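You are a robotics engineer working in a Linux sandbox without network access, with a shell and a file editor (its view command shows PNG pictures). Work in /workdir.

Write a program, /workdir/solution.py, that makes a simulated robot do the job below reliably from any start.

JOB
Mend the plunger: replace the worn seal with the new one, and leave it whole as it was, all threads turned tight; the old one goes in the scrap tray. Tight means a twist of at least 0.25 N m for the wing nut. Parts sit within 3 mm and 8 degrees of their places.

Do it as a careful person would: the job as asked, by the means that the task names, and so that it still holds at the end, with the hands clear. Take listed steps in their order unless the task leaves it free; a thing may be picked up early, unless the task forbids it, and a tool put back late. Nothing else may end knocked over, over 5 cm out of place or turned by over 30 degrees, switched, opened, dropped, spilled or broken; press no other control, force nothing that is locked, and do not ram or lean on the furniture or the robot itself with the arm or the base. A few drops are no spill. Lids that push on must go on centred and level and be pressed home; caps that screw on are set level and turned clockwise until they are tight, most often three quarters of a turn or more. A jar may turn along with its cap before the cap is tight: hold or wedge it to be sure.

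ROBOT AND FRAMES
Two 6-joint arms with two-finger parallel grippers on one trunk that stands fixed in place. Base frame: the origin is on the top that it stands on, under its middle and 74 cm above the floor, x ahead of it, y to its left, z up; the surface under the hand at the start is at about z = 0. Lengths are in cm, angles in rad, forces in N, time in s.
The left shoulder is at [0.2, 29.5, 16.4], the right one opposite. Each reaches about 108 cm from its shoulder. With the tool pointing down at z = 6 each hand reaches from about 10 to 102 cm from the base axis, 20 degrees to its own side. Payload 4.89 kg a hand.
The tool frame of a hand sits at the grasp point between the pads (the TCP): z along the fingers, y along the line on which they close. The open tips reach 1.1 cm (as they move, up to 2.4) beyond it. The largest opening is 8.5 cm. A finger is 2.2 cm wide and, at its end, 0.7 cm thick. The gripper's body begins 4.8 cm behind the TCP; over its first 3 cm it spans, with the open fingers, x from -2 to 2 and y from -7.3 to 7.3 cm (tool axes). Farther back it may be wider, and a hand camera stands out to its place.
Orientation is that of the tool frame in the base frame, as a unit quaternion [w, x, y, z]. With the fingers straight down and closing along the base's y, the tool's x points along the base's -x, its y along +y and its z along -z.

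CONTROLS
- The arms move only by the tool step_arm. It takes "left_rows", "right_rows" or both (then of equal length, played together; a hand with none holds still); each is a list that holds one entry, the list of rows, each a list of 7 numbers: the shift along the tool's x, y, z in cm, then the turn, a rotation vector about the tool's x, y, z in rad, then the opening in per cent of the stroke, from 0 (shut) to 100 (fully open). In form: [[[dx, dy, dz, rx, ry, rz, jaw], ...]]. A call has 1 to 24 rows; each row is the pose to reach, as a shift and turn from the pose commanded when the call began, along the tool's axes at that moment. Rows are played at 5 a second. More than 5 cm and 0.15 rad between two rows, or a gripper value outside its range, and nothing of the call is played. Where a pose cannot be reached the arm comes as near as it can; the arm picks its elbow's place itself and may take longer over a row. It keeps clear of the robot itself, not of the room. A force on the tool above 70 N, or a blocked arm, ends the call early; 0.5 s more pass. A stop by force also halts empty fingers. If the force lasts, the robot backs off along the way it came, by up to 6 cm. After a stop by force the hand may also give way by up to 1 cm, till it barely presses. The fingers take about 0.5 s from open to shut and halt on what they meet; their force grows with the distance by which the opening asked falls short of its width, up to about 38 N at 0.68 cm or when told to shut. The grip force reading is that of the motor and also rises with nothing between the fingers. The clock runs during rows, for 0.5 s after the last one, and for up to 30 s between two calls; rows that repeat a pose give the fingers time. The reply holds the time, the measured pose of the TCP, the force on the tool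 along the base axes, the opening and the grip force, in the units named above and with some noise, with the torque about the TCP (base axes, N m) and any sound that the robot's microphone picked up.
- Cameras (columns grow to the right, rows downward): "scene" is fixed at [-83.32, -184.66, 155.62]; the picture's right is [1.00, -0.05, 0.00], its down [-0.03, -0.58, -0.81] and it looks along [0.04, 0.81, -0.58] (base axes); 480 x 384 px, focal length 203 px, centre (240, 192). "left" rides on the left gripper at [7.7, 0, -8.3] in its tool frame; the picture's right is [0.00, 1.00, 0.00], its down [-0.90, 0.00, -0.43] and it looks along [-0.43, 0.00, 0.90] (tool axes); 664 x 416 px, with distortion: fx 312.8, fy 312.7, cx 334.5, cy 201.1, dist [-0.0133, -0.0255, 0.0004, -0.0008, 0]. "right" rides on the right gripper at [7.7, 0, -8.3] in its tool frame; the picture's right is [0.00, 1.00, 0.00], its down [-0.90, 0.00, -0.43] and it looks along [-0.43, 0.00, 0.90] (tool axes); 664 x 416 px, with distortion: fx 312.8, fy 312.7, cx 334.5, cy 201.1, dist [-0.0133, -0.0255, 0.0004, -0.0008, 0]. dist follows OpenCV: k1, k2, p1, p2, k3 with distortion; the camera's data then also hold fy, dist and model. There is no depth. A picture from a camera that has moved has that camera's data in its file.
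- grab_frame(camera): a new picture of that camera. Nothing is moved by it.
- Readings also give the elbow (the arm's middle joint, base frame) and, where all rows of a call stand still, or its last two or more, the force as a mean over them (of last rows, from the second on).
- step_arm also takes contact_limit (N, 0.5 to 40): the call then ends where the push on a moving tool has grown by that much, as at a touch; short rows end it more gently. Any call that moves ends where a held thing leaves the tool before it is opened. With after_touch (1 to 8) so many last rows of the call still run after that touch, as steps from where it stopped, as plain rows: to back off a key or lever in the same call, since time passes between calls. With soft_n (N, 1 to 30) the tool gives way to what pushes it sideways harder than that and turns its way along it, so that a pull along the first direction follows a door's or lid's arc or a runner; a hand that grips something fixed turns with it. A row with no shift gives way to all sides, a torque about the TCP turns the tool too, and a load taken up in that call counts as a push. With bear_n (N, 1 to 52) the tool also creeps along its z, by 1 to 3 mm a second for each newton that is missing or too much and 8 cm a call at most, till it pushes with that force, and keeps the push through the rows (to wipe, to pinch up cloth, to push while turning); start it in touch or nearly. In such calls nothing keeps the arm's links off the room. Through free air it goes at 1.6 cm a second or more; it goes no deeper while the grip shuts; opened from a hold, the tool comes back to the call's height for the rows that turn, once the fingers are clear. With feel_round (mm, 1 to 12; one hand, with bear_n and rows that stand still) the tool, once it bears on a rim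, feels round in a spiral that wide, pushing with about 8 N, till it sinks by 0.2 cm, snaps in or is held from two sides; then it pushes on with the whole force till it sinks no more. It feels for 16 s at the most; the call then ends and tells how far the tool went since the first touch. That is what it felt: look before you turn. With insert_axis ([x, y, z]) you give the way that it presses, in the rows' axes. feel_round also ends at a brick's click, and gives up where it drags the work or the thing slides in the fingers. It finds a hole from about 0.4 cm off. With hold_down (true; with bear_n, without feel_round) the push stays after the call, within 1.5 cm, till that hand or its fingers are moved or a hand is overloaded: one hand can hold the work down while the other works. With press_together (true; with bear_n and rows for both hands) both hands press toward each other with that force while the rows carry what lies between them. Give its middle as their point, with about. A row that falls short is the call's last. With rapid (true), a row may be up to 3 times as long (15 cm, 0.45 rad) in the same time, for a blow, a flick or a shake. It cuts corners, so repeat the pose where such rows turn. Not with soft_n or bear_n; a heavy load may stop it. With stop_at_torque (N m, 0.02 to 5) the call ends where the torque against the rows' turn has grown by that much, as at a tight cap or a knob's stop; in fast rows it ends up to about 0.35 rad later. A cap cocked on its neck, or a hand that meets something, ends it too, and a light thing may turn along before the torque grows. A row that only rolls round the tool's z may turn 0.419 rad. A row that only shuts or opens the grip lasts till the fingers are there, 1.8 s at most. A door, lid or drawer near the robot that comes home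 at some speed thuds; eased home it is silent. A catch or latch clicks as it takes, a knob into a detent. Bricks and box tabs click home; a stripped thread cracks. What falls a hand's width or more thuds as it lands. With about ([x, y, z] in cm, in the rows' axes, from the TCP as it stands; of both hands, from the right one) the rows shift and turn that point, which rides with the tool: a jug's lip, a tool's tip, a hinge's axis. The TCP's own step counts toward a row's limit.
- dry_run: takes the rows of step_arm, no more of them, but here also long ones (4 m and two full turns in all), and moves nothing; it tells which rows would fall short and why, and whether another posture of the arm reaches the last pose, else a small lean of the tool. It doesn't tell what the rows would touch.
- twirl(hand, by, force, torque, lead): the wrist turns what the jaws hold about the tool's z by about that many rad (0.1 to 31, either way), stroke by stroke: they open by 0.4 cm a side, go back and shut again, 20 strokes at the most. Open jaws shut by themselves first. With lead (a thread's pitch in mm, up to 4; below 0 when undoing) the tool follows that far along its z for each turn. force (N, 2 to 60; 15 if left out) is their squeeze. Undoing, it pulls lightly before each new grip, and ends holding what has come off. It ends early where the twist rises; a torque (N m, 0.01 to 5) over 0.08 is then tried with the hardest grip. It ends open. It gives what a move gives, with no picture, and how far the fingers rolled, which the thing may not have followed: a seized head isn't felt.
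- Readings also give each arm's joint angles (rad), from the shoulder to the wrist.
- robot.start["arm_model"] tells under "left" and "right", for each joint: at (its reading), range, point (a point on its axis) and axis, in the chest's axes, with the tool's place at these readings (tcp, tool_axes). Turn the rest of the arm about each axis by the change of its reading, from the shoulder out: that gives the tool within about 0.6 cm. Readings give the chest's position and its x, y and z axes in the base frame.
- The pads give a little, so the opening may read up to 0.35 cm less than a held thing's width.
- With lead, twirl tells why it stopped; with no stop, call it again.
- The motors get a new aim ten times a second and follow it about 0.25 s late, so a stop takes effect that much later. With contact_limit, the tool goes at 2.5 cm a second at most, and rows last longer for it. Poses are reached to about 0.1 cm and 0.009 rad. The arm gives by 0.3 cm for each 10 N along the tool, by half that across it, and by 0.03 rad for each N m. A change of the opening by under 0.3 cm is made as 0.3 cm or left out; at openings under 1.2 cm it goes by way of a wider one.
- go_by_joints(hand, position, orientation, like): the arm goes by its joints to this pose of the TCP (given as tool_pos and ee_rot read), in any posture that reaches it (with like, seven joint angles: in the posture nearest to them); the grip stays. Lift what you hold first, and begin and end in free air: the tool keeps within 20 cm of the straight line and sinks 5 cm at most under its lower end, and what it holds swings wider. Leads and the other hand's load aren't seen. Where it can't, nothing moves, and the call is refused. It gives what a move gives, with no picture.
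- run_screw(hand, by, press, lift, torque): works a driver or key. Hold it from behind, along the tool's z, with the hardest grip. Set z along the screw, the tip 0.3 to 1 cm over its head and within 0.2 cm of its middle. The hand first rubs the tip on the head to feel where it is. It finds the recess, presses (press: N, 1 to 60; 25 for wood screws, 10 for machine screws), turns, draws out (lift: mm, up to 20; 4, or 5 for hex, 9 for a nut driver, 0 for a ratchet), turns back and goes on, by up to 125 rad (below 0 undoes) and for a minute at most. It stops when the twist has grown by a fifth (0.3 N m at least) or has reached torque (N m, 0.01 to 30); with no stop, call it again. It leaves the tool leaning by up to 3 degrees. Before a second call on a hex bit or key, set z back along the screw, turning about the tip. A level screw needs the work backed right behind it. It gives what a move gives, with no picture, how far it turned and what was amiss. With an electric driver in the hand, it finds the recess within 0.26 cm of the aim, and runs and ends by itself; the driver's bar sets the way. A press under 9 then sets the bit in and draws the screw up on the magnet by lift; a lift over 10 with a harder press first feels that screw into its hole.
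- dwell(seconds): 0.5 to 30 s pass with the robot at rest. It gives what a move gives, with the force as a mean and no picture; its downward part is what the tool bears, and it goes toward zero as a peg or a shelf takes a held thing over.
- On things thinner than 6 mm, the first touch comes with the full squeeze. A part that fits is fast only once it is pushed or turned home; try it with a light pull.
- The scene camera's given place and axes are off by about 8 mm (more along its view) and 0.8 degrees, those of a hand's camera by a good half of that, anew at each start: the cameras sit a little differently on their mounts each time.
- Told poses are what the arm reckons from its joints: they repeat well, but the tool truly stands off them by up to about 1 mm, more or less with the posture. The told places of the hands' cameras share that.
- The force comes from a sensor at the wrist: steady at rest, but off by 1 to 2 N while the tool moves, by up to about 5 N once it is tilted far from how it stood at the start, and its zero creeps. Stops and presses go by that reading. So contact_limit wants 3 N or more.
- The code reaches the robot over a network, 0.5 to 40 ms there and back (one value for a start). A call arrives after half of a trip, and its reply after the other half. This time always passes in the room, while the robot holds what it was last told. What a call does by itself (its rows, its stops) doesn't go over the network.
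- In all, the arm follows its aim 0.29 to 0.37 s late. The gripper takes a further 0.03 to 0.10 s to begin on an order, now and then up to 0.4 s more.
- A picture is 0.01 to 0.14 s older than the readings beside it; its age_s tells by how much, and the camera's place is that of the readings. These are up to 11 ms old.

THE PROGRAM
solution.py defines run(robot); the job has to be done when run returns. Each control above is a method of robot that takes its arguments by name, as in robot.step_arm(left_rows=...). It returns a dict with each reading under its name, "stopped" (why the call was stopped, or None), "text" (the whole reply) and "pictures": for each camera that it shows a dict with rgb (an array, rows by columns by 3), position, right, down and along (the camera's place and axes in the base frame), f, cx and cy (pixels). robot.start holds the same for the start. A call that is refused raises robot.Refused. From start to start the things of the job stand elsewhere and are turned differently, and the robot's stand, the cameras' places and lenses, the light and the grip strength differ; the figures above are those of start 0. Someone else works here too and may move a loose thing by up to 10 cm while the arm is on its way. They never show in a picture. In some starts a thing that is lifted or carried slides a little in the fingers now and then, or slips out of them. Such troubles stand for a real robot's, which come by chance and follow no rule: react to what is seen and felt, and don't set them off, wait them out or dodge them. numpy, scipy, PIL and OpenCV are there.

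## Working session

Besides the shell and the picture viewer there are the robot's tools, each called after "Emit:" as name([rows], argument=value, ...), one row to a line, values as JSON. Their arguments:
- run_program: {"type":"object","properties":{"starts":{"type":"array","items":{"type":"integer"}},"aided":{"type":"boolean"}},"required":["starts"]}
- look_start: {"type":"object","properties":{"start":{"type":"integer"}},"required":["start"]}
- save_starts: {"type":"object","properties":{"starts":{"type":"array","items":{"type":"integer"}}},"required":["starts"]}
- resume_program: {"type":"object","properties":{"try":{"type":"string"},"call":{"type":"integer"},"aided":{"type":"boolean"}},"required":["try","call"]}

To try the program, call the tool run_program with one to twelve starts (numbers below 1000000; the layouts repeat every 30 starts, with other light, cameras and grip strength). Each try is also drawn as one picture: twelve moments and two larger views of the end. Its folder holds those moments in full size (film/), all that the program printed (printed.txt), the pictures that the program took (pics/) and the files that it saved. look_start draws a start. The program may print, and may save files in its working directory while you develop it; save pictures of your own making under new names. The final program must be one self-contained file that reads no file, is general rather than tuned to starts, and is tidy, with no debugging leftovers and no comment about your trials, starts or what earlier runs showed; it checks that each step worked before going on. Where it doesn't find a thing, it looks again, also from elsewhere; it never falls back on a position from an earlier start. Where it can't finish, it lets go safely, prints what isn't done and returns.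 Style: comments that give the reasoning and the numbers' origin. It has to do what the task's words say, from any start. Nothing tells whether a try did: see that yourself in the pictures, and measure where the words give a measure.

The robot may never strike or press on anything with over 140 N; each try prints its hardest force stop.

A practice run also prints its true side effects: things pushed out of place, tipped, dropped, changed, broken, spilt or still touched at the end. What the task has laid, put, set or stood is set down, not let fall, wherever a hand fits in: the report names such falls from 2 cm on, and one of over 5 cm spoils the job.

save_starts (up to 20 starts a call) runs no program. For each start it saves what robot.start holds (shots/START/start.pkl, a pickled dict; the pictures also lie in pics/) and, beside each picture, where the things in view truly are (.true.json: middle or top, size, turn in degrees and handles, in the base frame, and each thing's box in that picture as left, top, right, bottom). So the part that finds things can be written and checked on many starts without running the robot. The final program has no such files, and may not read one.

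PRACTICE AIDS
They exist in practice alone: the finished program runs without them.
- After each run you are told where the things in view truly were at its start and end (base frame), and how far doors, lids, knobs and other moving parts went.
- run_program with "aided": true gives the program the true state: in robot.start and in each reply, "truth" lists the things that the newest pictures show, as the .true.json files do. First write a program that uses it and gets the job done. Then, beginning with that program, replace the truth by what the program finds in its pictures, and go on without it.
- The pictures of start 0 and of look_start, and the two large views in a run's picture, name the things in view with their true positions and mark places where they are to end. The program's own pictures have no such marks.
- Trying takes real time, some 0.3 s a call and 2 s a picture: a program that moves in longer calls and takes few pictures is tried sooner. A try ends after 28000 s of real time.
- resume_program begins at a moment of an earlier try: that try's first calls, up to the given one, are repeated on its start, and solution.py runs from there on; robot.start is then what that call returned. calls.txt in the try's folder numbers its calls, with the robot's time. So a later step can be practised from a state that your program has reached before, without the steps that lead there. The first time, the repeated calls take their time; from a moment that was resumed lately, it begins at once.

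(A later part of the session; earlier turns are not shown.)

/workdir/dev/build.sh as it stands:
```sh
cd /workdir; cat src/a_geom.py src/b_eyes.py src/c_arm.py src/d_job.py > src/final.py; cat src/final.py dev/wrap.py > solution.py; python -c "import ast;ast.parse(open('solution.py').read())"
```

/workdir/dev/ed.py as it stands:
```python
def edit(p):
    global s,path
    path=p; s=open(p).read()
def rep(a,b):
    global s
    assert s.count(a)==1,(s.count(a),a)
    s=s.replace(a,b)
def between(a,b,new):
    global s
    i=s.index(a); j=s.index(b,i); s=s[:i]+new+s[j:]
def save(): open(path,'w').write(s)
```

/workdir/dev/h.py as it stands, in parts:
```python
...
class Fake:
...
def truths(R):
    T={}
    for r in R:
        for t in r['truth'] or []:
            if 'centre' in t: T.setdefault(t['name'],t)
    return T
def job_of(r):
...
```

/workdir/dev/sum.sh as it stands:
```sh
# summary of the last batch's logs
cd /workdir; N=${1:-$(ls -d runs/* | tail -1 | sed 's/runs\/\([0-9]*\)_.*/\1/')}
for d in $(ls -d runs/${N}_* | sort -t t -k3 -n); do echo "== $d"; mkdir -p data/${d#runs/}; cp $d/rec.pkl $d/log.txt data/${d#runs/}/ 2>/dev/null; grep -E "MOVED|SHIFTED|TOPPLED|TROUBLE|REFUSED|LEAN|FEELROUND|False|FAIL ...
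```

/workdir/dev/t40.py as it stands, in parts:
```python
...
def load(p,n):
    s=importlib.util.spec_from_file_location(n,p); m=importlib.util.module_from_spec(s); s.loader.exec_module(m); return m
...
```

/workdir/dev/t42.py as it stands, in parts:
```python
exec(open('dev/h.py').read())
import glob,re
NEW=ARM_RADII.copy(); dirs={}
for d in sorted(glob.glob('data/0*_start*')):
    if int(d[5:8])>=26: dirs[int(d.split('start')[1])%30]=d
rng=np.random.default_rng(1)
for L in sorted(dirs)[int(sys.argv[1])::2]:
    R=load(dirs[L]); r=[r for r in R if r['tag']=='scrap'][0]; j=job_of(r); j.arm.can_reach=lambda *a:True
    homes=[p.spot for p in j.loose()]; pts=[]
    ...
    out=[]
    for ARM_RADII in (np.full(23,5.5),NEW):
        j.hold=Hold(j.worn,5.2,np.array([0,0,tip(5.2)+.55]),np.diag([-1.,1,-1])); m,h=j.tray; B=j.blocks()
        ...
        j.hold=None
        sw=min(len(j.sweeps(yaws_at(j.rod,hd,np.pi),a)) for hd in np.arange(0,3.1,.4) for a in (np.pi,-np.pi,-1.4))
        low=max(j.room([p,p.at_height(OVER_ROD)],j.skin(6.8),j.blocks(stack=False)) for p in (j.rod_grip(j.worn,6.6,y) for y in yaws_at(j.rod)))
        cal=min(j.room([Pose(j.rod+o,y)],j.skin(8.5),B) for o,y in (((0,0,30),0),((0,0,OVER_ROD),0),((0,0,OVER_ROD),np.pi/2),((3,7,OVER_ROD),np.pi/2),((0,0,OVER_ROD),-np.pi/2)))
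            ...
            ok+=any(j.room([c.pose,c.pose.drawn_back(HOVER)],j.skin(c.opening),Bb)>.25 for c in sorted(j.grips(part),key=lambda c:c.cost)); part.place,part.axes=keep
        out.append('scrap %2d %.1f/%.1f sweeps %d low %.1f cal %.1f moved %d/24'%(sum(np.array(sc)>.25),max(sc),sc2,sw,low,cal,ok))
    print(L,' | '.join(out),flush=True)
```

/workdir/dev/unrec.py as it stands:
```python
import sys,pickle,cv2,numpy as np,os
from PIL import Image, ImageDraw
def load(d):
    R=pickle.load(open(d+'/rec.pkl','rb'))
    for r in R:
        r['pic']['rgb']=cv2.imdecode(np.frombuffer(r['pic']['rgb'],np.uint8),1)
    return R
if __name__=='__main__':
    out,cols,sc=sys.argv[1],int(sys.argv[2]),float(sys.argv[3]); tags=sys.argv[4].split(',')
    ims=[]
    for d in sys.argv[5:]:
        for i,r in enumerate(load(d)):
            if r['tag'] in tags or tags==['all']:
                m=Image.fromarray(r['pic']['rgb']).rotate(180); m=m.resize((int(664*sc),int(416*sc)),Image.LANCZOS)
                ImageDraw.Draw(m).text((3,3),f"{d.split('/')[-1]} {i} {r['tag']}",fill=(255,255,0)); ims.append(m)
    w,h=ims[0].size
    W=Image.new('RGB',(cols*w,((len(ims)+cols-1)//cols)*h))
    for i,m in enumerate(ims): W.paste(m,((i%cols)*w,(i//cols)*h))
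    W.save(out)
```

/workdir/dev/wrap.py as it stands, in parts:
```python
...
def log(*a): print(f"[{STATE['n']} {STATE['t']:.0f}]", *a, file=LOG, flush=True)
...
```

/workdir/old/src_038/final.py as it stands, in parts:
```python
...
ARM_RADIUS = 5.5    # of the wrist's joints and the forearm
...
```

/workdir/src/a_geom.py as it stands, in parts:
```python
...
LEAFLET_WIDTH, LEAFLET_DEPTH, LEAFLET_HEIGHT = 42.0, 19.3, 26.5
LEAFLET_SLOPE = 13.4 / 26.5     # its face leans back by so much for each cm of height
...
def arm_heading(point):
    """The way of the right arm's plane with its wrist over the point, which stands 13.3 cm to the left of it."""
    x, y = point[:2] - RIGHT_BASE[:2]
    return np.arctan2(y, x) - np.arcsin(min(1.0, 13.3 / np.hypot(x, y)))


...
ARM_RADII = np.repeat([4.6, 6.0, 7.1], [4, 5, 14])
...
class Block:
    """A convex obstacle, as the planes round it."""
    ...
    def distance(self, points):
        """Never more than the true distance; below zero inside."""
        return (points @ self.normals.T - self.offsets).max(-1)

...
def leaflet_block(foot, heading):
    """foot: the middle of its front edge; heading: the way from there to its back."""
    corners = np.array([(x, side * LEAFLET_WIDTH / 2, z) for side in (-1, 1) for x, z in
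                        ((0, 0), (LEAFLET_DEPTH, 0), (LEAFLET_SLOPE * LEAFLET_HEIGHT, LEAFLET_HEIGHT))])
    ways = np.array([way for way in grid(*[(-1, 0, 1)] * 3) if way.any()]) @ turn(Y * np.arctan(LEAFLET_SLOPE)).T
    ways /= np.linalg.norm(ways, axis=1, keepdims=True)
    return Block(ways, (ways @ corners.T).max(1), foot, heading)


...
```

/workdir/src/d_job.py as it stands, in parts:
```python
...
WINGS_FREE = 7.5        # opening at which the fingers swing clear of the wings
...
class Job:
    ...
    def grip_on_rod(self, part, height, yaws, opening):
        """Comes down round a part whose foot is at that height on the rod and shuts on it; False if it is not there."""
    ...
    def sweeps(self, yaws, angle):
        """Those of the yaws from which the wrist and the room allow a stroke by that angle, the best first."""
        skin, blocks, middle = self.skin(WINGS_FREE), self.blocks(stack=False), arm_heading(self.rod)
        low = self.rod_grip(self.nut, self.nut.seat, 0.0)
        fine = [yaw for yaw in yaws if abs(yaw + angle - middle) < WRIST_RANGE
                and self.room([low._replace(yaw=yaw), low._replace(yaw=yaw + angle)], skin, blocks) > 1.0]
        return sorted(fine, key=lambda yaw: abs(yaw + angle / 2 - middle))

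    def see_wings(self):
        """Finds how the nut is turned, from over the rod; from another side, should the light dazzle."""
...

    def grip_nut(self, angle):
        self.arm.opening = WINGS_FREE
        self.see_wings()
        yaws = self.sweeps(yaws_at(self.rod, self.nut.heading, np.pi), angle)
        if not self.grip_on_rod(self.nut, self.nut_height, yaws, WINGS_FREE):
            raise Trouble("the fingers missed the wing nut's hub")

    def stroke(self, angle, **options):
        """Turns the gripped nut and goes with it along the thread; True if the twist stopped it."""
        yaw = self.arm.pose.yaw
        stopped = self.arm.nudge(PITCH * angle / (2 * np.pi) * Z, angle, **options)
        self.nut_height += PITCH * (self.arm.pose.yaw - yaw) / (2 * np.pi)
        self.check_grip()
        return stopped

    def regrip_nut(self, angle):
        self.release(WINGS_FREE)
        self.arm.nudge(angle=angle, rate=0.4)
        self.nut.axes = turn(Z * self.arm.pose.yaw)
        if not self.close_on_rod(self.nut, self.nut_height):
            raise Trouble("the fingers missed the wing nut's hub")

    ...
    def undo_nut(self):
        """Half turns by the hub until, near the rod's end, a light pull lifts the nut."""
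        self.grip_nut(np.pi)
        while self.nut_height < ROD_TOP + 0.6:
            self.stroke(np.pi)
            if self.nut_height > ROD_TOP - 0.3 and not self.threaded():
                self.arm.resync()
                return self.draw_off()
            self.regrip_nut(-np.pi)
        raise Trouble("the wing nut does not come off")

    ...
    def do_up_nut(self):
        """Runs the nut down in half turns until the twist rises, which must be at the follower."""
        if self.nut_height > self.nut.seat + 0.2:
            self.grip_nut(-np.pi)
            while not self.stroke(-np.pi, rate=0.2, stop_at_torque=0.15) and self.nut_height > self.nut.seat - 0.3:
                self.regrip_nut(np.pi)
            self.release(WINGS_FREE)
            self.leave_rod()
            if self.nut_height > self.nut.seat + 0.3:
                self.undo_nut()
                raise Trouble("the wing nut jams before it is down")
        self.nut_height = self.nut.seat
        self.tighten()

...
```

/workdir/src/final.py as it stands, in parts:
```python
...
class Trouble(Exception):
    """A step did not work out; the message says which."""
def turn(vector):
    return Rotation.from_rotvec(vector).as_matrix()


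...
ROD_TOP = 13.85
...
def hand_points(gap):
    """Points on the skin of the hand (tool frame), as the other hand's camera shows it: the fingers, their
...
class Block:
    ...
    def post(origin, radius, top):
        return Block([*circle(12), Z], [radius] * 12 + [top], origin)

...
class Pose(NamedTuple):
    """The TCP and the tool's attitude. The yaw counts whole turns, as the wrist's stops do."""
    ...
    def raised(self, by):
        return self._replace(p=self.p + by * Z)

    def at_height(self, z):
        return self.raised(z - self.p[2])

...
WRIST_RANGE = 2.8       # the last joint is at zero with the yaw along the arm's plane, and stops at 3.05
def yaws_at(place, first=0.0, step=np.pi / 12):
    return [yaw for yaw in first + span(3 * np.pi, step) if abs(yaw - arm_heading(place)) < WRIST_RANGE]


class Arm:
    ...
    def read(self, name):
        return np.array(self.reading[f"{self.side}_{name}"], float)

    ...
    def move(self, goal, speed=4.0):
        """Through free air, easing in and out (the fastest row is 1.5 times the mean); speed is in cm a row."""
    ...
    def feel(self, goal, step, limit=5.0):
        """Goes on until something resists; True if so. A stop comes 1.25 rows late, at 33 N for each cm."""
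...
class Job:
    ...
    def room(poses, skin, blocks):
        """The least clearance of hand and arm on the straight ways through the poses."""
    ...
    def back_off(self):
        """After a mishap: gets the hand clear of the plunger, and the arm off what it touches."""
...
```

```bash
cd /workdir; cat > /tmp/ed3.py <<'EOF'
exec(open('dev/ed.py').read())
edit('src/d_job.py')
rep('''        fine = [yaw for yaw in yaws if abs(yaw + angle - middle) < WRIST_RANGE
''','''        fine = [yaw for yaw in yaws if max(abs(yaw - middle), abs(yaw + angle - middle)) < WRIST_RANGE
''')
between('    def grip_nut(self, angle):','    def stroke(self','''    def first_stroke(self, half_turn):
        """The yaws from which half turns of the nut can begin, and the first one's angle. The wrist's range is
        short of a whole turn, so at some headings a quarter turn has to go before them."""
        yaws = yaws_at(self.rod, self.nut.heading, np.pi)
        whole = self.sweeps(yaws, half_turn)
        if whole:
            return whole, half_turn
        return [yaw for yaw in yaws if self.sweeps([yaw - half_turn / 2], half_turn)], half_turn / 2

    def grip_nut(self, half_turn):
        """Takes the nut by its hub and tells the angle of the first stroke."""
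        self.arm.opening = WINGS_FREE
        self.see_wings()
        yaws, angle = self.first_stroke(half_turn)
        if not self.grip_on_rod(self.nut, self.nut_height, yaws, WINGS_FREE):
            raise Trouble("the fingers missed the wing nut's hub")
        return angle

''')
rep('''        self.grip_nut(np.pi)
        while self.nut_height < ROD_TOP + 0.6:
            self.stroke(np.pi)
''','''        angle = self.grip_nut(np.pi)
        while self.nut_height < ROD_TOP + 0.6:
            self.stroke(angle)
''')
rep('''            self.regrip_nut(-np.pi)
''','''            angle = np.pi
            self.regrip_nut(-angle)
''')
rep('''            self.grip_nut(-np.pi)
            while not self.stroke(-np.pi, rate=0.2, stop_at_torque=0.15) and self.nut_height > self.nut.seat - 0.3:
                self.regrip_nut(np.pi)
''','''            angle = self.grip_nut(-np.pi)
            while not self.stroke(angle, rate=0.2, stop_at_torque=0.15) and self.nut_height > self.nut.seat - 0.3:
                angle = -np.pi
                self.regrip_nut(-angle)
''')
save()
edit('dev/t42.py')
rep('''dirs[int(d.split('start')[1])%30]=d''','''dirs.setdefault(int(d.split('start')[1])%30,[]).append(d)''')
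rep('''    R=load(dirs[L]); r=[r for r in R if r['tag']=='scrap'][0]; j=job_of(r);''','''    if L<int(sys.argv[2]): continue
    r=next((r for d in dirs[L][::-1] if os.path.exists(d+'/rec.pkl') for r in load(d) if r['tag']=='scrap'),None)
    if r is None: print(L,'no record'); continue
    j=job_of(r);''')
rep('import glob,re','import glob,re,os')
rep('''        sw=min(len(j.sweeps(yaws_at(j.rod,hd,np.pi),a)) for hd in np.arange(0,3.1,.4) for a in (np.pi,-np.pi,-1.4))
''','''        sw=0; keep=j.nut.axes
        for hd in np.arange(16)*np.pi/16:
            j.nut.axes=turn(Z*hd); sw+=bool(j.first_stroke(np.pi)[0] and j.first_stroke(-np.pi)[0] and j.sweeps(yaws_at(j.rod,hd,np.pi),-1.4))
        j.nut.axes=keep
''')
rep('sweeps %d low','sweeps %d/16 low')
save()
EOF
python /tmp/ed3.py; sh dev/build.sh; cp src/final.py solution.py
(timeout 560 python dev/t42.py 0 0 > o1.txt 2>&1 &  timeout 560 python dev/t42.py 1 0 > o2.txt 2>&1; wait); sort -n o1.txt o2.txt
```

```text
0 scrap 10 1.5/1.6 sweeps 16/16 low 3.5 cal 5.5 moved 24/24 | scrap 10 1.5/1.6 sweeps 16/16 low 3.5 cal 5.5 moved 24/24
1 scrap 11 1.6/1.6 sweeps 16/16 low 3.5 cal 5.5 moved 24/24 | scrap 11 1.6/1.6 sweeps 16/16 low 3.5 cal 5.5 moved 24/24
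2 scrap  0 -1.7/-1.6 sweeps 16/16 low 3.5 cal 5.5 moved 24/24 | scrap  0 -1.7/-1.6 sweeps 16/16 low 3.5 cal 5.5 moved 24/24
3 scrap 11 1.6/1.6 sweeps 16/16 low 3.5 cal 5.5 moved 24/24 | scrap 11 1.6/1.6 sweeps 16/16 low 3.5 cal 5.5 moved 24/24
4 scrap 10 1.5/1.6 sweeps 16/16 low 3.5 cal 2.5 moved 24/24 | scrap 10 1.0/1.6 sweeps 16/16 low 3.5 cal 2.5 moved 24/24
5 scrap 11 1.6/1.6 sweeps 16/16 low 3.5 cal 5.5 moved 24/24 | scrap 11 1.6/1.6 sweeps 16/16 low 3.5 cal 5.5 moved 24/24
6 scrap 11 1.6/1.6 sweeps 16/16 low 3.5 cal 5.5 moved 24/24 | scrap 11 1.6/1.6 sweeps 16/16 low 3.5 cal 5.5 moved 24/24
7 scrap 10 1.6/1.6 sweeps 16/16 low 3.5 cal 5.5 moved 24/24 | scrap 10 1.6/1.6 sweeps 16/16 low 3.5 cal 5.5 moved 24/24
8 scrap 10 1.6/1.6 sweeps 16/16 low 3.5 cal 5.5 moved 24/24 | scrap 10 1.6/1.6 sweeps 16/16 low 3.5 cal 5.5 moved 24/24
9 scrap 11 1.6/1.6 sweeps 16/16 low 3.5 cal 5.5 moved 24/24 | scrap 11 1.6/1.6 sweeps 16/16 low 3.5 cal 5.5 moved 24/24
10 scrap 11 1.6/1.6 sweeps 16/16 low 3.5 cal 5.5 moved 24/24 | scrap 11 1.6/1.6 sweeps 16/16 low 3.5 cal 5.5 moved 24/24
11 scrap 10 1.6/1.6 sweeps 16/16 low 3.5 cal 5.5 moved 24/24 | scrap 10 1.6/1.6 sweeps 16/16 low 3.5 cal 5.5 moved 24/24
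12 scrap 11 1.6/1.6 sweeps 16/16 low 3.5 cal 5.5 moved 24/24 | scrap 11 1.6/1.6 sweeps 16/16 low 3.5 cal 5.5 moved 24/24
13 scrap 10 1.6/1.6 sweeps 16/16 low 3.5 cal 5.5 moved 24/24 | scrap 10 1.6/1.6 sweeps 16/16 low 3.5 cal 5.5 moved 24/24
14 scrap 11 1.6/1.6 sweeps 16/16 low 3.5 cal 5.5 moved 24/24 | scrap 11 1.6/1.6 sweeps 16/16 low 3.5 cal 5.5 moved 24/24
15 scrap 11 1.6/1.6 sweeps 16/16 low 3.5 cal 5.5 moved 24/24 | scrap 11 1.6/1.6 sweeps 16/16 low 3.5 cal 5.5 moved 24/24
17 scrap 11 1.6/1.6 sweeps 16/16 low 3.5 cal 5.5 moved 24/24 | scrap 11 1.6/1.6 sweeps 16/16 low 3.5 cal 5.5 moved 24/24
18 scrap 11 1.6/1.6 sweeps 16/16 low 3.5 cal 5.5 moved 24/24 | scrap 11 1.6/1.6 sweeps 16/16 low 3.5 cal 5.5 moved 24/24
19 scrap 11 1.6/1.6 sweeps 16/16 low 3.5 cal 2.6 moved 24/24 | scrap 11 1.6/1.6 sweeps 16/16 low 3.4 cal 2.6 moved 24/24
20 scrap 11 1.6/1.6 sweeps 16/16 low 3.5 cal 5.5 moved 24/24 | scrap 11 1.6/1.6 sweeps 16/16 low 3.5 cal 5.5 moved 24/24
21 scrap 10 1.6/1.6 sweeps 16/16 low 3.5 cal 5.5 moved 24/24 | scrap 10 1.6/1.6 sweeps 16/16 low 3.5 cal 5.5 moved 24/24
23 scrap 10 1.6/1.6 sweeps 16/16 low 3.5 cal 5.5 moved 24/24 | scrap 10 1.6/1.6 sweeps 16/16 low 3.5 cal 5.5 moved 23/24
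24 scrap 10 1.6/1.6 sweeps 16/16 low 3.5 cal 5.5 moved 24/24 | scrap 10 0.5/1.6 sweeps 16/16 low 3.5 cal 5.5 moved 24/24
28 scrap  9 1.6/1.6 sweeps 16/16 low 3.5 cal 5.5 moved 24/24 | scrap  9 1.6/1.6 sweeps 16/16 low 3.5 cal 5.5 moved 24/24
```

```bash
cd /workdir; cat > dev/t43.py <<'EOF'
exec(open('dev/h.py').read())
import glob,os
for d in sorted(glob.glob('data/03[568]_start*')):
    R=load(d); T=truths(R); r=R[-1]
    if not r['leaflet'] or 'leaflet' not in T: print(d,'none'); continue
    t=T['leaflet']; h=np.radians(t['yaw']+90); B=Block(*r['leaflet'],(0,0))
    foot=np.array(t['centre'])*(1,1,0)-turn(Z*h)@X*LEAFLET_DEPTH/2
    true=np.array([(x,s*LEAFLET_WIDTH/2,z) for s in (-1,1) for x,z in ((0,0),(LEAFLET_SLOPE*LEAFLET_HEIGHT,LEAFLET_HEIGHT))])@turn(Z*h).T+foot
    print(d[5:],B.distance(true),end=' ; ')
EOF
python dev/t43.py; echo
sed -e "s/for L in sorted(dirs)\[int(sys.argv\[1\])::2\]:/for L in [23]*6:/" -e "s/ok+=any(\(.*\)>.25 for c in sorted(j.grips(part),key=lambda c:c.cost)); part.place/good=any(\1>.25 for c in sorted(j.grips(part),key=lambda c:c.cost)); ok+=good; good or print('  no grip',part.name,s,'rod',j.rod,'tray',j.tray,ARM_RADII[-1]); part.place/" dev/t42.py > dev/t44.py; timeout 500 python dev/t44.py 0 0 | cut -c1-170
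```

```text
035_start14 [0.15 0.15 0.1  0.08] ; 035_start19 [0.29 0.27 0.27 0.22] ; 035_start23 [-0.11  0.26  0.18  0.27] ; 035_start28 [0.08 0.06 0.13 0.12] ; 035_start4 [-0.01  0.02  0.06  0.13] ; 035_start9 [0.06 0.2  0.31 0.29] ; 036_start0 [0.27 0.25 0.35 0.32] ; 036_start10 [0.07 0.07 0.01 0.01] ; 036_start12 [-0.03  0.05  0.14  0.17] ; 036_start2 [0.18 0.17 0.08 0.08] ; 036_start5 [0.12 0.11 0.33 0.31] ; 036_start7 [0.43 0.3  0.25 0.24] ; 038_start31 [0.26 0.24 0.32 0.3 ] ; 038_start33 [0.29 0.26 0.28 0.26] ; 038_start36 [ 0.19  0.18 -0.    0.  ] ; 038_start38 [0.6  0.57 0.15 0.02] ; 038_start41 [0.15 0.21 0.38 0.36] ; 038_start43 [0.09 0.09 0.2  0.17] ; 038_start45 [0.16 0.14 0.11 0.1 ] ; 038_start47 [0.09 0.09 0.36 0.38] ; 038_start50 [0.06 0.4  0.19 0.23] ; 038_start51 [0.37 0.35 0.16 0.1 ] ; 038_start54 [0.1  0.09 0.29 0.27] ; 038_start58 [0.3  0.28 0.2  0.19] ; 
23 scrap 10 1.6/1.6 sweeps 16/16 low 3.5 cal 5.5 moved 24/24 | scrap 10 1.6/1.6 sweeps 16/16 low 3.5 cal 5.5 moved 24/24
23 scrap 10 1.6/1.6 sweeps 16/16 low 3.5 cal 5.5 moved 24/24 | scrap 10 1.6/1.6 sweeps 16/16 low 3.5 cal 5.5 moved 24/24
23 scrap 10 1.6/1.6 sweeps 16/16 low 3.5 cal 5.5 moved 24/24 | scrap 10 1.6/1.6 sweeps 16/16 low 3.5 cal 5.5 moved 24/24
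23 scrap 10 1.6/1.6 sweeps 16/16 low 3.5 cal 5.5 moved 24/24 | scrap 10 1.6/1.6 sweeps 16/16 low 3.5 cal 5.5 moved 24/24
23 scrap 10 1.6/1.6 sweeps 16/16 low 3.5 cal 5.5 moved 24/24 | scrap 10 1.6/1.6 sweeps 16/16 low 3.5 cal 5.5 moved 24/24
23 scrap 10 1.6/1.6 sweeps 16/16 low 3.5 cal 5.5 moved 24/24 | scrap 10 1.6/1.6 sweeps 16/16 low 3.5 cal 5.5 moved 24/24
```

```bash
cd /workdir; cat > /tmp/ed4.py <<'EOF'
exec(open('dev/ed.py').read())
edit('src/a_geom.py')
rep('''    """foot: the middle of its front edge; heading: the way from there to its back."""
''','''    """foot: the middle of its front edge; heading: the way from there to its back. It is padded by 0.4 cm,
    for two pictures from 50 cm place its corners no better."""
''')
rep('''(ways @ corners.T).max(1), foot, heading)''','''(ways @ corners.T).max(1) + 0.4, foot, heading)''')
save()
edit('dev/t42.py')
rep('''    j=job_of(r);''','''    j=job_of(r); j.leaflet.offsets+=0.4;''')
rep("for ARM_RADII in (np.full(23,5.5),NEW):","for ARM_RADII in (NEW,):")
save()
EOF
python /tmp/ed4.py; sh dev/build.sh; cp src/final.py solution.py
cat > dev/t45.py <<'EOF'
exec(open('dev/h.py').read())
class Bot(Fake):
    start=dict(Fake.start,text='time: 0',stopped=None,right_contact_force=[0,0,0]); z=20.5
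    def step_arm(s,right_rows,**k):
        was=s.z; s.z-=right_rows[0][-1][2]; hit=min(was,s.z)<15; s.z=max(s.z,14.9); print('  z',round(s.z,1),hit)
        return dict(s.start,right_tool_pos=[30,-5,s.z],text='the right forearm leant on something, up to 20 N'*int(hit))
j=Job(Bot())
try: j.arm.feel(j.arm.pose.at_height(14.5),0.3)
except Trouble as e: print(e); j.back_off()
j.arm.move(j.arm.pose.raised(1)); print(j.arm.leans)
EOF
python dev/t45.py
(timeout 500 python dev/t42.py 0 0 > o1.txt 2>&1 &  timeout 500 python dev/t42.py 1 0 > o2.txt 2>&1; wait); sort -n o1.txt o2.txt | grep -vE "scrap 1[01] 1.[56]/1.6 sweeps 16/16 low 3.5 cal 5.5 moved 24"
cat > dev/e19.py <<'EOF'

# staged: leave the nut at the heading at which no half turn fits
_st2 = Job.stroke
def stroke2(s, angle, **k):
    if STATE['tag'][-1:] == ['undo_nut'] and not STATE.get('staged'):
        STATE['staged'] = 1
        _st2(s, (arm_heading(s.rod) - s.arm.pose.yaw) % np.pi); raise Trouble('staged heading')
    if abs(angle) < 3: log('  NOTE short stroke', round(angle, 2), round(s.arm.pose.yaw - arm_heading(s.rod), 2))
    return _st2(s, angle, **k)
Job.stroke = stroke2
_th2 = Job.threaded
def threaded2(s):
    ok = _th2(s)
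    if ok and STATE['tag'][-1:] == ['start_nut']:
        s.regrip_nut(np.pi); _st2(s, -((s.arm.pose.yaw - arm_heading(s.rod)) % np.pi))
    return ok
Job.threaded = threaded2
EOF
cat src/final.py dev/wrap.py dev/e19.py > solution.py
sed -i 's/|NOTE"/|NOTE|leant|blocked"/' dev/sum.sh
```

```text
  z 14.9 True
the right arm touched something
  z 18.9 True
  z 19.9 False
False
2 scrap  0 -1.7/-1.6 sweeps 16/16 low 3.5 cal 5.5 moved 24/24
4 scrap 10 1.0/1.6 sweeps 16/16 low 3.5 cal 2.5 moved 24/24
10 scrap 11 1.6/1.6 sweeps 16/16 low 3.5 cal 5.2 moved 24/24
19 scrap 11 1.6/1.6 sweeps 16/16 low 3.4 cal 2.6 moved 24/24
23 scrap 10 1.6/1.6 sweeps 16/16 low 3.5 cal 5.5 moved 23/24
24 scrap  0 0.1/1.6 sweeps 16/16 low 3.5 cal 5.5 moved 24/24
28 scrap  9 1.6/1.6 sweeps 16/16 low 3.5 cal 5.5 moved 24/24
```

Emit:
run_program(starts=[167,174,124,139], aided=true)

```text
start 167: the program ran to its end; ended at 697 s after 337 calls; force stops 0; side effects: none; picture: runs/049_start167/film.png
truly, at the start (base frame, cm): new seal middle [26.8, -18.5, 0.8], turned -130.0 degrees; brass spacer middle [25.0, -7.0, 8.4], turned -90.0 degrees; seal middle [25.0, -7.0, 10.6], turned -90.0 degrees; follower middle [25.0, -7.0, 11.5], turned -90.0 degrees; wing nut middle [25.0, -7.0, 14.2], turned -90.0 degrees; worn seal middle [25.0, -7.0, 7.4], turned -90.0 degrees; scrap tray top [40.7, 14.9, 0.4], turned -108.0 degrees; leaflet middle [51.6, -23.3, 13.3], turned -99.0 degrees; scrap tray middle [40.7, 14.9, 1.2], turned -108.0 degrees
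truly, at the end (base frame, cm): new seal middle [25.0, -6.9, 7.4], turned -130.0 degrees; brass spacer middle [24.9, -7.0, 8.4], turned -90.0 degrees; seal middle [25.0, -7.0, 10.6], turned -90.0 degrees; follower middle [24.9, -7.0, 11.5], turned -90.0 degrees; wing nut middle [25.0, -7.0, 14.2], turned -76.0 degrees; worn seal middle [40.6, 14.9, 1.2], turned -123.0 degrees; scrap tray top [40.7, 14.9, 0.4], turned -108.0 degrees; scrap tray middle [40.7, 14.9, 1.2], turned -108.0 degrees; leaflet middle [51.6, -23.3, 13.3], turned -99.0 degrees
Mishap: staged heading.
Done: the new seal is in, the wing nut tight and the worn seal in the scrap tray.

start 174: the program ran to its end; ended at 748 s after 369 calls; force stops 0; side effects: none; picture: runs/049_start174/film.png
truly, at the start (base frame, cm): brass spacer middle [30.0, -12.0, 8.4], turned -90.0 degrees; seal middle [30.0, -12.0, 10.6], turned -90.0 degrees; follower middle [30.0, -12.0, 11.5], turned -90.0 degrees; wing nut middle [30.0, -12.0, 14.2], turned -90.0 degrees; worn seal middle [30.0, -12.0, 7.4], turned -90.0 degrees; scrap tray top [43.1, 21.7, 0.4], turned -81.0 degrees; leaflet middle [49.9, -20.8, 13.3], turned -84.0 degrees; scrap tray middle [43.1, 21.7, 1.2], turned -81.0 degrees
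truly, at the end (base frame, cm): new seal middle [30.0, -12.1, 7.4], turned 51.0 degrees; brass spacer middle [29.9, -12.0, 8.4], turned -91.0 degrees; seal middle [30.1, -12.0, 10.6], turned -91.0 degrees; follower middle [29.9, -12.0, 11.5], turned -96.0 degrees; wing nut middle [30.0, -12.0, 14.2], turned 71.0 degrees; worn seal middle [43.0, 21.6, 1.2], turned 10.0 degrees; scrap tray top [43.1, 21.7, 0.4], turned -81.0 degrees; scrap tray middle [43.1, 21.7, 1.2], turned -81.0 degrees
Mishap: staged heading.
Mishap: the follower slipped out.
Done: the new seal is in, the wing nut tight and the worn seal in the scrap tray.

start 124: the program ran to its end; ended at 808 s after 422 calls; force stops 0; side effects: none; picture: runs/049_start124/film.png
truly, at the start (base frame, cm): new seal middle [20.7, -27.0, 0.8], turned -176.0 degrees; seal middle [15.0, -2.0, 10.6], turned -90.0 degrees; follower middle [15.0, -2.0, 11.5], turned -90.0 degrees; wing nut middle [15.0, -2.0, 14.2], turned -90.0 degrees; worn seal middle [15.0, -2.0, 7.4], turned -90.0 degrees; scrap tray top [5.8, 19.1, 0.4], turned -60.0 degrees; leaflet middle [41.9, -6.5, 13.3], turned -83.0 degrees
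truly, at the end (base frame, cm): new seal middle [14.9, -2.0, 7.4], turned -41.0 degrees; brass spacer middle [14.9, -2.0, 8.4], turned -91.0 degrees; seal middle [15.0, -2.0, 10.6], turned -89.0 degrees; follower middle [15.0, -2.0, 11.5], turned -89.0 degrees; wing nut middle [15.0, -2.0, 14.2], turned -59.0 degrees; worn seal middle [6.5, 19.5, 1.2], turned -91.0 degrees; scrap tray top [5.8, 19.1, 0.4], turned -60.0 degrees; scrap tray middle [5.8, 19.1, 1.2], turned -60.0 degrees; leaflet middle [41.9, -6.5, 13.3], turned -83.0 degrees
Mishap: staged heading.
Mishap: the new seal could not be gripped.
Done: the new seal is in, the wing nut tight and the worn seal in the scrap tray.

start 139: the program ran to its end; ended at 755 s after 357 calls; force stops 0; side effects: none; picture: runs/049_start139/film.png
truly, at the start (base frame, cm): scrap tray top [6.0, 22.1, 0.4], turned -68.0 degrees; leaflet middle [39.0, -1.4, 13.3], turned -100.0 degrees
truly, at the end (base frame, cm): new seal middle [14.9, 2.9, 7.4], turned -40.0 degrees; brass spacer middle [14.9, 3.0, 8.4], turned -90.0 degrees; seal middle [15.0, 3.0, 10.6], turned 150.0 degrees; follower middle [15.0, 3.0, 11.5], turned -90.0 degrees; wing nut middle [15.0, 3.0, 14.2], turned -47.0 degrees; worn seal middle [5.9, 22.0, 1.2], turned -97.0 degrees; scrap tray top [6.0, 22.1, 0.4], turned -68.0 degrees; scrap tray middle [6.0, 22.1, 1.2], turned -68.0 degrees; leaflet middle [39.0, -1.4, 13.3], turned -100.0 degrees
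Mishap: staged heading.
Done: the new seal is in, the wing nut tight and the worn seal in the scrap tray.
```

```bash
cd /workdir; cp src/final.py solution.py; sh dev/sum.sh "" 150 14
```

```text
== runs/049_start124
[36 73] TROUBLE in undo_nut staged heading [14.99 -2.04 15.52]
[45 84]   NOTE short stroke 1.57 0.0
[123 260]   approach None 
[153 335]   approach None 
[156 354]   approach (array([ 7.27, 19.23,  3.6 ]), 0.55, -0.25, 6.2) LEAN
[163 366]   dry: right hand would fall short: row 17, 18, 19 (row 17: the arm would meet the robot's body; short by 2.6 cm and 0.0 rad; no clear postu
[164 366]   dry: right hand would fall short: row 17, 18, 19 (row 17: the arm would meet the robot's body; short by 1.1 cm and 0.0 rad; no clear postu
[187 379]   approach (array([ 21.09, -26.89,   2.58]), 0.26, -0.25, 6.8) LEAN
[191 386]   close failed new seal 0.0
[193 390] TROUBLE in pick_up the new seal could not be gripped [ 22.74 -26.42   9.32]
[217 396]   approach (array([ 21.06, -27.03,   2.58]), 0.0, -0.25, 6.8) LEAN
[218 396]   see new seal True [ 15.08 -30.72   0.  ] tilt 0 m 0.82 w 0.81 SHIFTED pic 11 err [-0.02 -0.02] true tilt 0
[237 412]   approach (array([ 15.22, -30.2 ,   2.52]), -1.83, 0.45, 6.8) LEAN
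[241 420]   NOTE odd grip None 5.16
== runs/049_start139
[36 63] TROUBLE in undo_nut staged heading [15.06  3.11 15.52]
[45 74]   NOTE short stroke 1.57 0.01
[170 377]   approach (array([ 13.27, -22.05,   2.58]), 0.52, -0.25, 6.8) LEAN
[174 384]   NOTE odd grip None 5.16
[175 386] pick_up -> False
[179 391]   approach (array([22.81, -6.  ,  2.6 ]), 0.0, -0.25, 6.8) LEAN
[281 604]   NOTE short stroke -1.57 0.27
[324 712]   NOTE nut height before tighten 12.88
[357 755]   see lower seal True [ 5.81 22.01  0.4 ] tilt 180 m 0.96 w 0.96 TOPPLED pic 19 err [-0.09  0.01] true tilt 0
[357 755] END []
== runs/049_start167
[36 63] TROUBLE in undo_nut staged heading [24.94 -7.05 15.48]
[45 74]   NOTE short stroke 1.57 0.02
[262 544]   NOTE short stroke -1.57 0.01
[305 655]   NOTE nut height before tighten 12.88
[337 697]   see lower seal True [40.62 14.88  0.4 ] tilt 180 m 0.96 w 0.95 TOPPLED pic 18 err [ 0.02 -0.02] true tilt 0
[337 697] END []
== runs/049_start174
[36 65] TROUBLE in undo_nut staged heading [ 30.   -11.93  15.57]
[45 75]   NOTE short stroke 1.57 0.01
[234 479]   stop: row 6 (right hand): the held thing left the tool [31.52, -25.46, 15.74] [0.4, -0.7, -0.6] gap 1.95 heard: thud
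[234 479] TROUBLE in put_on the right arm did not get to [ 31.6 -25.5  15.8] [ 31.52 -25.46  15.74]
[234 479] recover follower
[238 482]   see follower True [ 31.78 -25.43   0.  ] tilt 180 m 0.97 w 0.96 TOPPLED pic 14 err [-0.02 -0.03] true tilt 0
[239 482]   dry: right hand would fall short: row 6, 7, 8, 9, 10 (row 6: the arm would meet the robot's body; short by 1.0 cm and 0.052 rad; another p
[240 482]   dry: right hand would fall short: row 7, 8, 9, 10 (row 7: the arm would meet the robot's body; short by 2.8 cm and 0.157 rad; another post
[244 509]   approach (array([ 31.78, -26.43,   3.51]), 1.57, 0.65, 5.7) LEAN
[295 599]   NOTE short stroke -1.57 -0.25
[338 708]   NOTE nut height before tighten 12.87
[369 748]   see lower seal True [42.89 21.69  0.4 ] tilt 180 m 0.96 w 0.96 TOPPLED pic 22 err [-0.11  0.09] true tilt 0
[369 748] END []
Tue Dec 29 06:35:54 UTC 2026
```

```bash
cd /workdir; grep -cE "leant|blocked|hardest press" runs/049_*/log.txt; python - <<'EOF'
import sys,numpy as np; sys.path.insert(0,'src'); import final as F
print('room of the pose that touched: %.2f'%F.Job.room([F.Pose(np.array([32.46,3.2,2.57]),-0.266,0.645)],F.hand_points(5.2),[F.Block.post((25,-7),0.6,13.85)]))
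EOF
cmp src/final.py solution.py && echo "final in place"; awk 'length>120' solution.py | wc -l; grep -c "ARM_RADIUS" solution.py
```

```text
runs/049_start124/log.txt:0
runs/049_start139/log.txt:0
runs/049_start167/log.txt:0
runs/049_start174/log.txt:0
room of the pose that touched: -0.86
final in place
0
0
```

Emit:
run_program(starts=[210,213,216,219,222,225,228,231,234,237], aided=false)

```text
start 210: the program ran to its end; ended at 728 s after 331 calls; force stops 0; side effects: none; picture: runs/050_start210/film.png
truly, at the start (base frame, cm): leaflet middle [53.4, -24.3, 13.3], turned -78.0 degrees
truly, at the end (base frame, cm): new seal middle [30.1, -12.1, 7.4], turned -109.0 degrees; brass spacer middle [30.0, -12.1, 8.4], turned -91.0 degrees; seal middle [30.0, -12.0, 10.6], turned -91.0 degrees; follower middle [30.0, -12.1, 11.5], turned -92.0 degrees; wing nut middle [30.0, -12.0, 14.2], turned 89.0 degrees; worn seal middle [21.6, 5.9, 1.2], turned -77.0 degrees; scrap tray top [21.5, 6.0, 0.4], turned -77.0 degrees; scrap tray middle [21.5, 6.0, 1.2], turned -77.0 degrees; leaflet middle [53.4, -24.3, 13.3], turned -78.0 degrees
Done: the new seal is in, the wing nut tight and the worn seal in the scrap tray.

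start 213: the program ran to its end; ended at 764 s after 395 calls; force stops 0; side effects: none; picture: runs/050_start213/film.png
truly, at the start (base frame, cm): new seal middle [24.2, -31.6, 0.8], turned -23.0 degrees; brass spacer middle [30.0, -12.0, 8.4], turned -90.0 degrees; seal middle [30.0, -12.0, 10.6], turned -90.0 degrees; follower middle [30.0, -12.0, 11.5], turned -90.0 degrees; wing nut middle [30.0, -12.0, 14.2], turned -90.0 degrees; worn seal middle [30.0, -12.0, 7.4], turned -90.0 degrees; scrap tray top [27.3, 11.5, 0.4], turned -97.0 degrees; leaflet middle [51.2, -20.0, 13.3], turned -100.0 degrees
truly, at the end (base frame, cm): new seal middle [30.1, -12.1, 7.4], turned 7.0 degrees; brass spacer middle [29.9, -12.0, 8.4], turned -91.0 degrees; seal middle [30.1, -12.0, 10.6], turned -90.0 degrees; follower middle [30.0, -12.0, 11.5], turned -91.0 degrees; wing nut middle [30.0, -12.0, 14.2], turned -94.0 degrees; worn seal middle [27.1, 11.5, 1.2], turned -98.0 degrees; scrap tray top [27.3, 11.5, 0.4], turned -97.0 degrees; scrap tray middle [27.3, 11.5, 1.2], turned -97.0 degrees; leaflet middle [51.2, -20.0, 13.3], turned -100.0 degrees
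Mishap: the wing nut slipped out.
Done: the new seal is in, the wing nut tight and the worn seal in the scrap tray.

start 216: the program ran to its end; ended at 692 s after 324 calls; force stops 0; side effects: none; picture: runs/050_start216/film.png
truly, at the start (base frame, cm): new seal middle [24.3, -10.6, 0.8], turned -16.0 degrees; brass spacer middle [30.0, -2.0, 8.4], turned -90.0 degrees; seal middle [30.0, -2.0, 10.6], turned -90.0 degrees; follower middle [30.0, -2.0, 11.5], turned -90.0 degrees; wing nut middle [30.0, -2.0, 14.2], turned -90.0 degrees; worn seal middle [30.0, -2.0, 7.4], turned -90.0 degrees; scrap tray top [23.9, 16.9, 0.4], turned -80.0 degrees; leaflet middle [53.0, -2.0, 13.3], turned -96.0 degrees
truly, at the end (base frame, cm): new seal middle [30.0, -2.0, 7.4], turned -16.0 degrees; brass spacer middle [30.0, -2.0, 8.4], turned -87.0 degrees; seal middle [30.0, -1.9, 10.6], turned -79.0 degrees; follower middle [29.9, -2.0, 11.5], turned -105.0 degrees; wing nut middle [30.0, -2.0, 14.2], turned 115.0 degrees; worn seal middle [23.8, 17.0, 1.2], turned -126.0 degrees; scrap tray top [23.9, 16.9, 0.4], turned -80.0 degrees; scrap tray middle [23.9, 16.9, 1.2], turned -80.0 degrees; leaflet middle [53.0, -2.0, 13.3], turned -96.0 degrees
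Done: the new seal is in, the wing nut tight and the worn seal in the scrap tray.

start 219: the program ran to its end; ended at 732 s after 342 calls; force stops 0; side effects: none; picture: runs/050_start219/film.png
truly, at the start (base frame, cm): new seal middle [34.3, -9.8, 0.8], turned 88.0 degrees; seal middle [25.0, -12.0, 10.6], turned -90.0 degrees; follower middle [25.0, -12.0, 11.5], turned -90.0 degrees; wing nut middle [25.0, -12.0, 14.2], turned -90.0 degrees; worn seal middle [25.0, -12.0, 7.4], turned -90.0 degrees; scrap tray top [24.1, 16.8, 0.4], turned -88.0 degrees; leaflet middle [51.8, -12.9, 13.3], turned -95.0 degrees
truly, at the end (base frame, cm): new seal middle [25.1, -12.0, 7.4], turned 133.0 degrees; brass spacer middle [25.0, -11.9, 8.4], turned -2.0 degrees; seal middle [25.0, -12.0, 10.6], turned -106.0 degrees; follower middle [25.0, -12.0, 11.5], turned -90.0 degrees; wing nut middle [25.0, -12.0, 14.2], turned 86.0 degrees; worn seal middle [24.0, 16.9, 1.2], turned -103.0 degrees; scrap tray top [24.1, 16.8, 0.4], turned -88.0 degrees; scrap tray middle [24.1, 16.8, 1.2], turned -88.0 degrees; leaflet middle [51.8, -12.9, 13.3], turned -95.0 degrees
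Mishap: the spacer could not be gripped.
Done: the new seal is in, the wing nut tight and the worn seal in the scrap tray.

start 222: the program ran to its end; ended at 778 s after 392 calls; force stops 0; side effects: none; picture: runs/050_start222/film.png
truly, at the start (base frame, cm): new seal middle [25.3, -27.9, 0.8], turned -49.0 degrees; brass spacer middle [30.0, -7.0, 8.4], turned -90.0 degrees; seal middle [30.0, -7.0, 10.6], turned -90.0 degrees; follower middle [30.0, -7.0, 11.5], turned -90.0 degrees; wing nut middle [30.0, -7.0, 14.2], turned -90.0 degrees; worn seal middle [30.0, -7.0, 7.4], turned -90.0 degrees; scrap tray top [34.8, 14.3, 0.4], turned -125.0 degrees; leaflet middle [54.3, -23.2, 13.3], turned -84.0 degrees; scrap tray middle [34.8, 14.3, 1.2], turned -125.0 degrees
truly, at the end (base frame, cm): new seal middle [29.9, -6.9, 7.4], turned -35.0 degrees; brass spacer middle [30.0, -7.0, 8.4], turned -91.0 degrees; seal middle [30.1, -7.0, 10.6], turned -76.0 degrees; follower middle [30.0, -6.9, 11.5], turned -100.0 degrees; wing nut middle [30.0, -7.0, 14.2], turned -78.0 degrees; worn seal middle [34.8, 14.4, 1.2], turned -147.0 degrees; scrap tray top [34.8, 14.3, 0.4], turned -125.0 degrees; scrap tray middle [34.8, 14.3, 1.2], turned -125.0 degrees; leaflet middle [54.3, -23.2, 13.3], turned -84.0 degrees
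Mishap: the wing nut slipped out.
Done: the new seal is in, the wing nut tight and the worn seal in the scrap tray.

start 225: the program ran to its end; ended at 722 s after 360 calls; force stops 0; side effects: none; picture: runs/050_start225/film.png
truly, at the start (base frame, cm): new seal middle [23.3, -25.3, 0.8], turned 145.0 degrees; brass spacer middle [30.0, -2.0, 8.4], turned -90.0 degrees; seal middle [30.0, -2.0, 10.6], turned -90.0 degrees; follower middle [30.0, -2.0, 11.5], turned -90.0 degrees; wing nut middle [30.0, -2.0, 14.2], turned -90.0 degrees; worn seal middle [30.0, -2.0, 7.4], turned -90.0 degrees; scrap tray top [38.9, 23.3, 0.4], turned -68.0 degrees; leaflet middle [54.9, -25.7, 13.3], turned -72.0 degrees; scrap tray middle [38.9, 23.3, 1.2], turned -68.0 degrees
truly, at the end (base frame, cm): new seal middle [30.0, -2.1, 7.4], turned 157.0 degrees; brass spacer middle [30.0, -2.0, 8.4], turned -106.0 degrees; seal middle [30.1, -2.0, 10.6], turned -90.0 degrees; follower middle [30.0, -2.0, 11.5], turned -90.0 degrees; wing nut middle [30.0, -2.0, 14.2], turned 103.0 degrees; worn seal middle [38.9, 23.2, 1.2], turned -70.0 degrees; scrap tray top [38.9, 23.3, 0.4], turned -68.0 degrees; scrap tray middle [38.9, 23.3, 1.2], turned -68.0 degrees
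Done: the new seal is in, the wing nut tight and the worn seal in the scrap tray.

start 228: the program ran to its end; ended at 731 s after 332 calls; force stops 0; side effects: none; picture: runs/050_start228/film.png
truly, at the start (base frame, cm): scrap tray top [26.9, 38.5, 0.4], turned -105.0 degrees; leaflet middle [49.7, -4.1, 13.3], turned -79.0 degrees
truly, at the end (base frame, cm): new seal middle [30.1, 2.9, 7.4], turned -102.0 degrees; brass spacer middle [30.1, 3.0, 8.4], turned -87.0 degrees; seal middle [30.0, 2.9, 10.6], turned -90.0 degrees; follower middle [30.0, 2.9, 11.5], turned -90.0 degrees; wing nut middle [30.0, 3.0, 14.2], turned 118.0 degrees; worn seal middle [26.8, 38.5, 1.2], turned -120.0 degrees; scrap tray top [26.9, 38.5, 0.4], turned -105.0 degrees; scrap tray middle [26.9, 38.5, 1.2], turned -105.0 degrees
Done: the new seal is in, the wing nut tight and the worn seal in the scrap tray.

start 231: the program ran to its end; ended at 804 s after 392 calls; force stops 0; side effects: none; picture: runs/050_start231/film.png
truly, at the start (base frame, cm): new seal middle [21.1, -23.4, 0.8], turned 28.0 degrees; brass spacer middle [30.0, -12.0, 8.4], turned -90.0 degrees; seal middle [30.0, -12.0, 10.6], turned -90.0 degrees; follower middle [30.0, -12.0, 11.5], turned -90.0 degrees; wing nut middle [30.0, -12.0, 14.2], turned -90.0 degrees; worn seal middle [30.0, -12.0, 7.4], turned -90.0 degrees; scrap tray top [43.1, 22.6, 0.4], turned -88.0 degrees; leaflet middle [48.4, -32.6, 13.3], turned -94.0 degrees; scrap tray middle [43.1, 22.6, 1.2], turned -88.0 degrees
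truly, at the end (base frame, cm): new seal middle [30.0, -12.0, 7.4], turned 42.0 degrees; brass spacer middle [29.9, -12.1, 8.4], turned -91.0 degrees; seal middle [30.0, -12.0, 10.6], turned -91.0 degrees; follower middle [30.0, -12.0, 11.5], turned -91.0 degrees; wing nut middle [30.0, -12.0, 14.2], turned 79.0 degrees; worn seal middle [43.1, 22.6, 1.2], turned -89.0 degrees; scrap tray top [43.1, 22.6, 0.4], turned -88.0 degrees; scrap tray middle [43.1, 22.6, 1.2], turned -88.0 degrees
Mishap: the wing nut did not take the thread.
Done: the new seal is in, the wing nut tight and the worn seal in the scrap tray.

start 234: the program ran to its end; ended at 776 s after 373 calls; force stops 0; side effects: none; picture: runs/050_start234/film.png
truly, at the start (base frame, cm): new seal middle [22.0, -10.1, 0.8], turned 36.0 degrees; brass spacer middle [30.0, -12.0, 8.4], turned -90.0 degrees; seal middle [30.0, -12.0, 10.6], turned -90.0 degrees; follower middle [30.0, -12.0, 11.5], turned -90.0 degrees; wing nut middle [30.0, -12.0, 14.2], turned -90.0 degrees; worn seal middle [30.0, -12.0, 7.4], turned -90.0 degrees; scrap tray top [43.1, 21.7, 0.4], turned -81.0 degrees; leaflet middle [49.9, -20.8, 13.3], turned -84.0 degrees; scrap tray middle [43.1, 21.7, 1.2], turned -81.0 degrees
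truly, at the end (base frame, cm): new seal middle [30.0, -12.1, 7.4], turned 83.0 degrees; brass spacer middle [30.0, -12.0, 8.4], turned -94.0 degrees; seal middle [30.0, -11.9, 10.6], turned -94.0 degrees; follower middle [29.9, -12.0, 11.5], turned -91.0 degrees; wing nut middle [30.0, -12.0, 14.2], turned 65.0 degrees; worn seal middle [43.1, 21.6, 1.2], turned -20.0 degrees; scrap tray top [43.1, 21.7, 0.4], turned -81.0 degrees; scrap tray middle [43.1, 21.7, 1.2], turned -81.0 degrees
Mishap: the spacer slipped out.
Mishap: the new seal could not be gripped.
Mishap: the upper seal slipped out.
Done: the new seal is in, the wing nut tight and the worn seal in the scrap tray.

start 237: the program ran to its end; ended at 697 s after 331 calls; force stops 0; side effects: none; picture: runs/050_start237/film.png
truly, at the start (base frame, cm): new seal middle [17.4, -11.5, 0.8], turned 166.0 degrees; brass spacer middle [25.0, -2.0, 8.4], turned -90.0 degrees; seal middle [25.0, -2.0, 10.6], turned -90.0 degrees; follower middle [25.0, -2.0, 11.5], turned -90.0 degrees; wing nut middle [25.0, -2.0, 14.2], turned -90.0 degrees; worn seal middle [25.0, -2.0, 7.4], turned -90.0 degrees; scrap tray top [39.2, 16.1, 0.4], turned -54.0 degrees; leaflet middle [51.8, -20.4, 13.3], turned -77.0 degrees; scrap tray middle [39.2, 16.1, 1.2], turned -54.0 degrees
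truly, at the end (base frame, cm): new seal middle [25.0, -2.0, 7.4], turned 165.0 degrees; brass spacer middle [25.0, -1.9, 8.4], turned -103.0 degrees; seal middle [25.0, -2.0, 10.6], turned -75.0 degrees; follower middle [24.9, -2.0, 11.5], turned -104.0 degrees; wing nut middle [25.0, -2.0, 14.2], turned 118.0 degrees; worn seal middle [39.0, 16.1, 1.2], turned -98.0 degrees; scrap tray top [39.2, 16.1, 0.4], turned -54.0 degrees; scrap tray middle [39.2, 16.1, 1.2], turned -54.0 degrees; leaflet middle [51.8, -20.4, 13.3], turned -77.0 degrees
Done: the new seal is in, the wing nut tight and the worn seal in the scrap tray.
```

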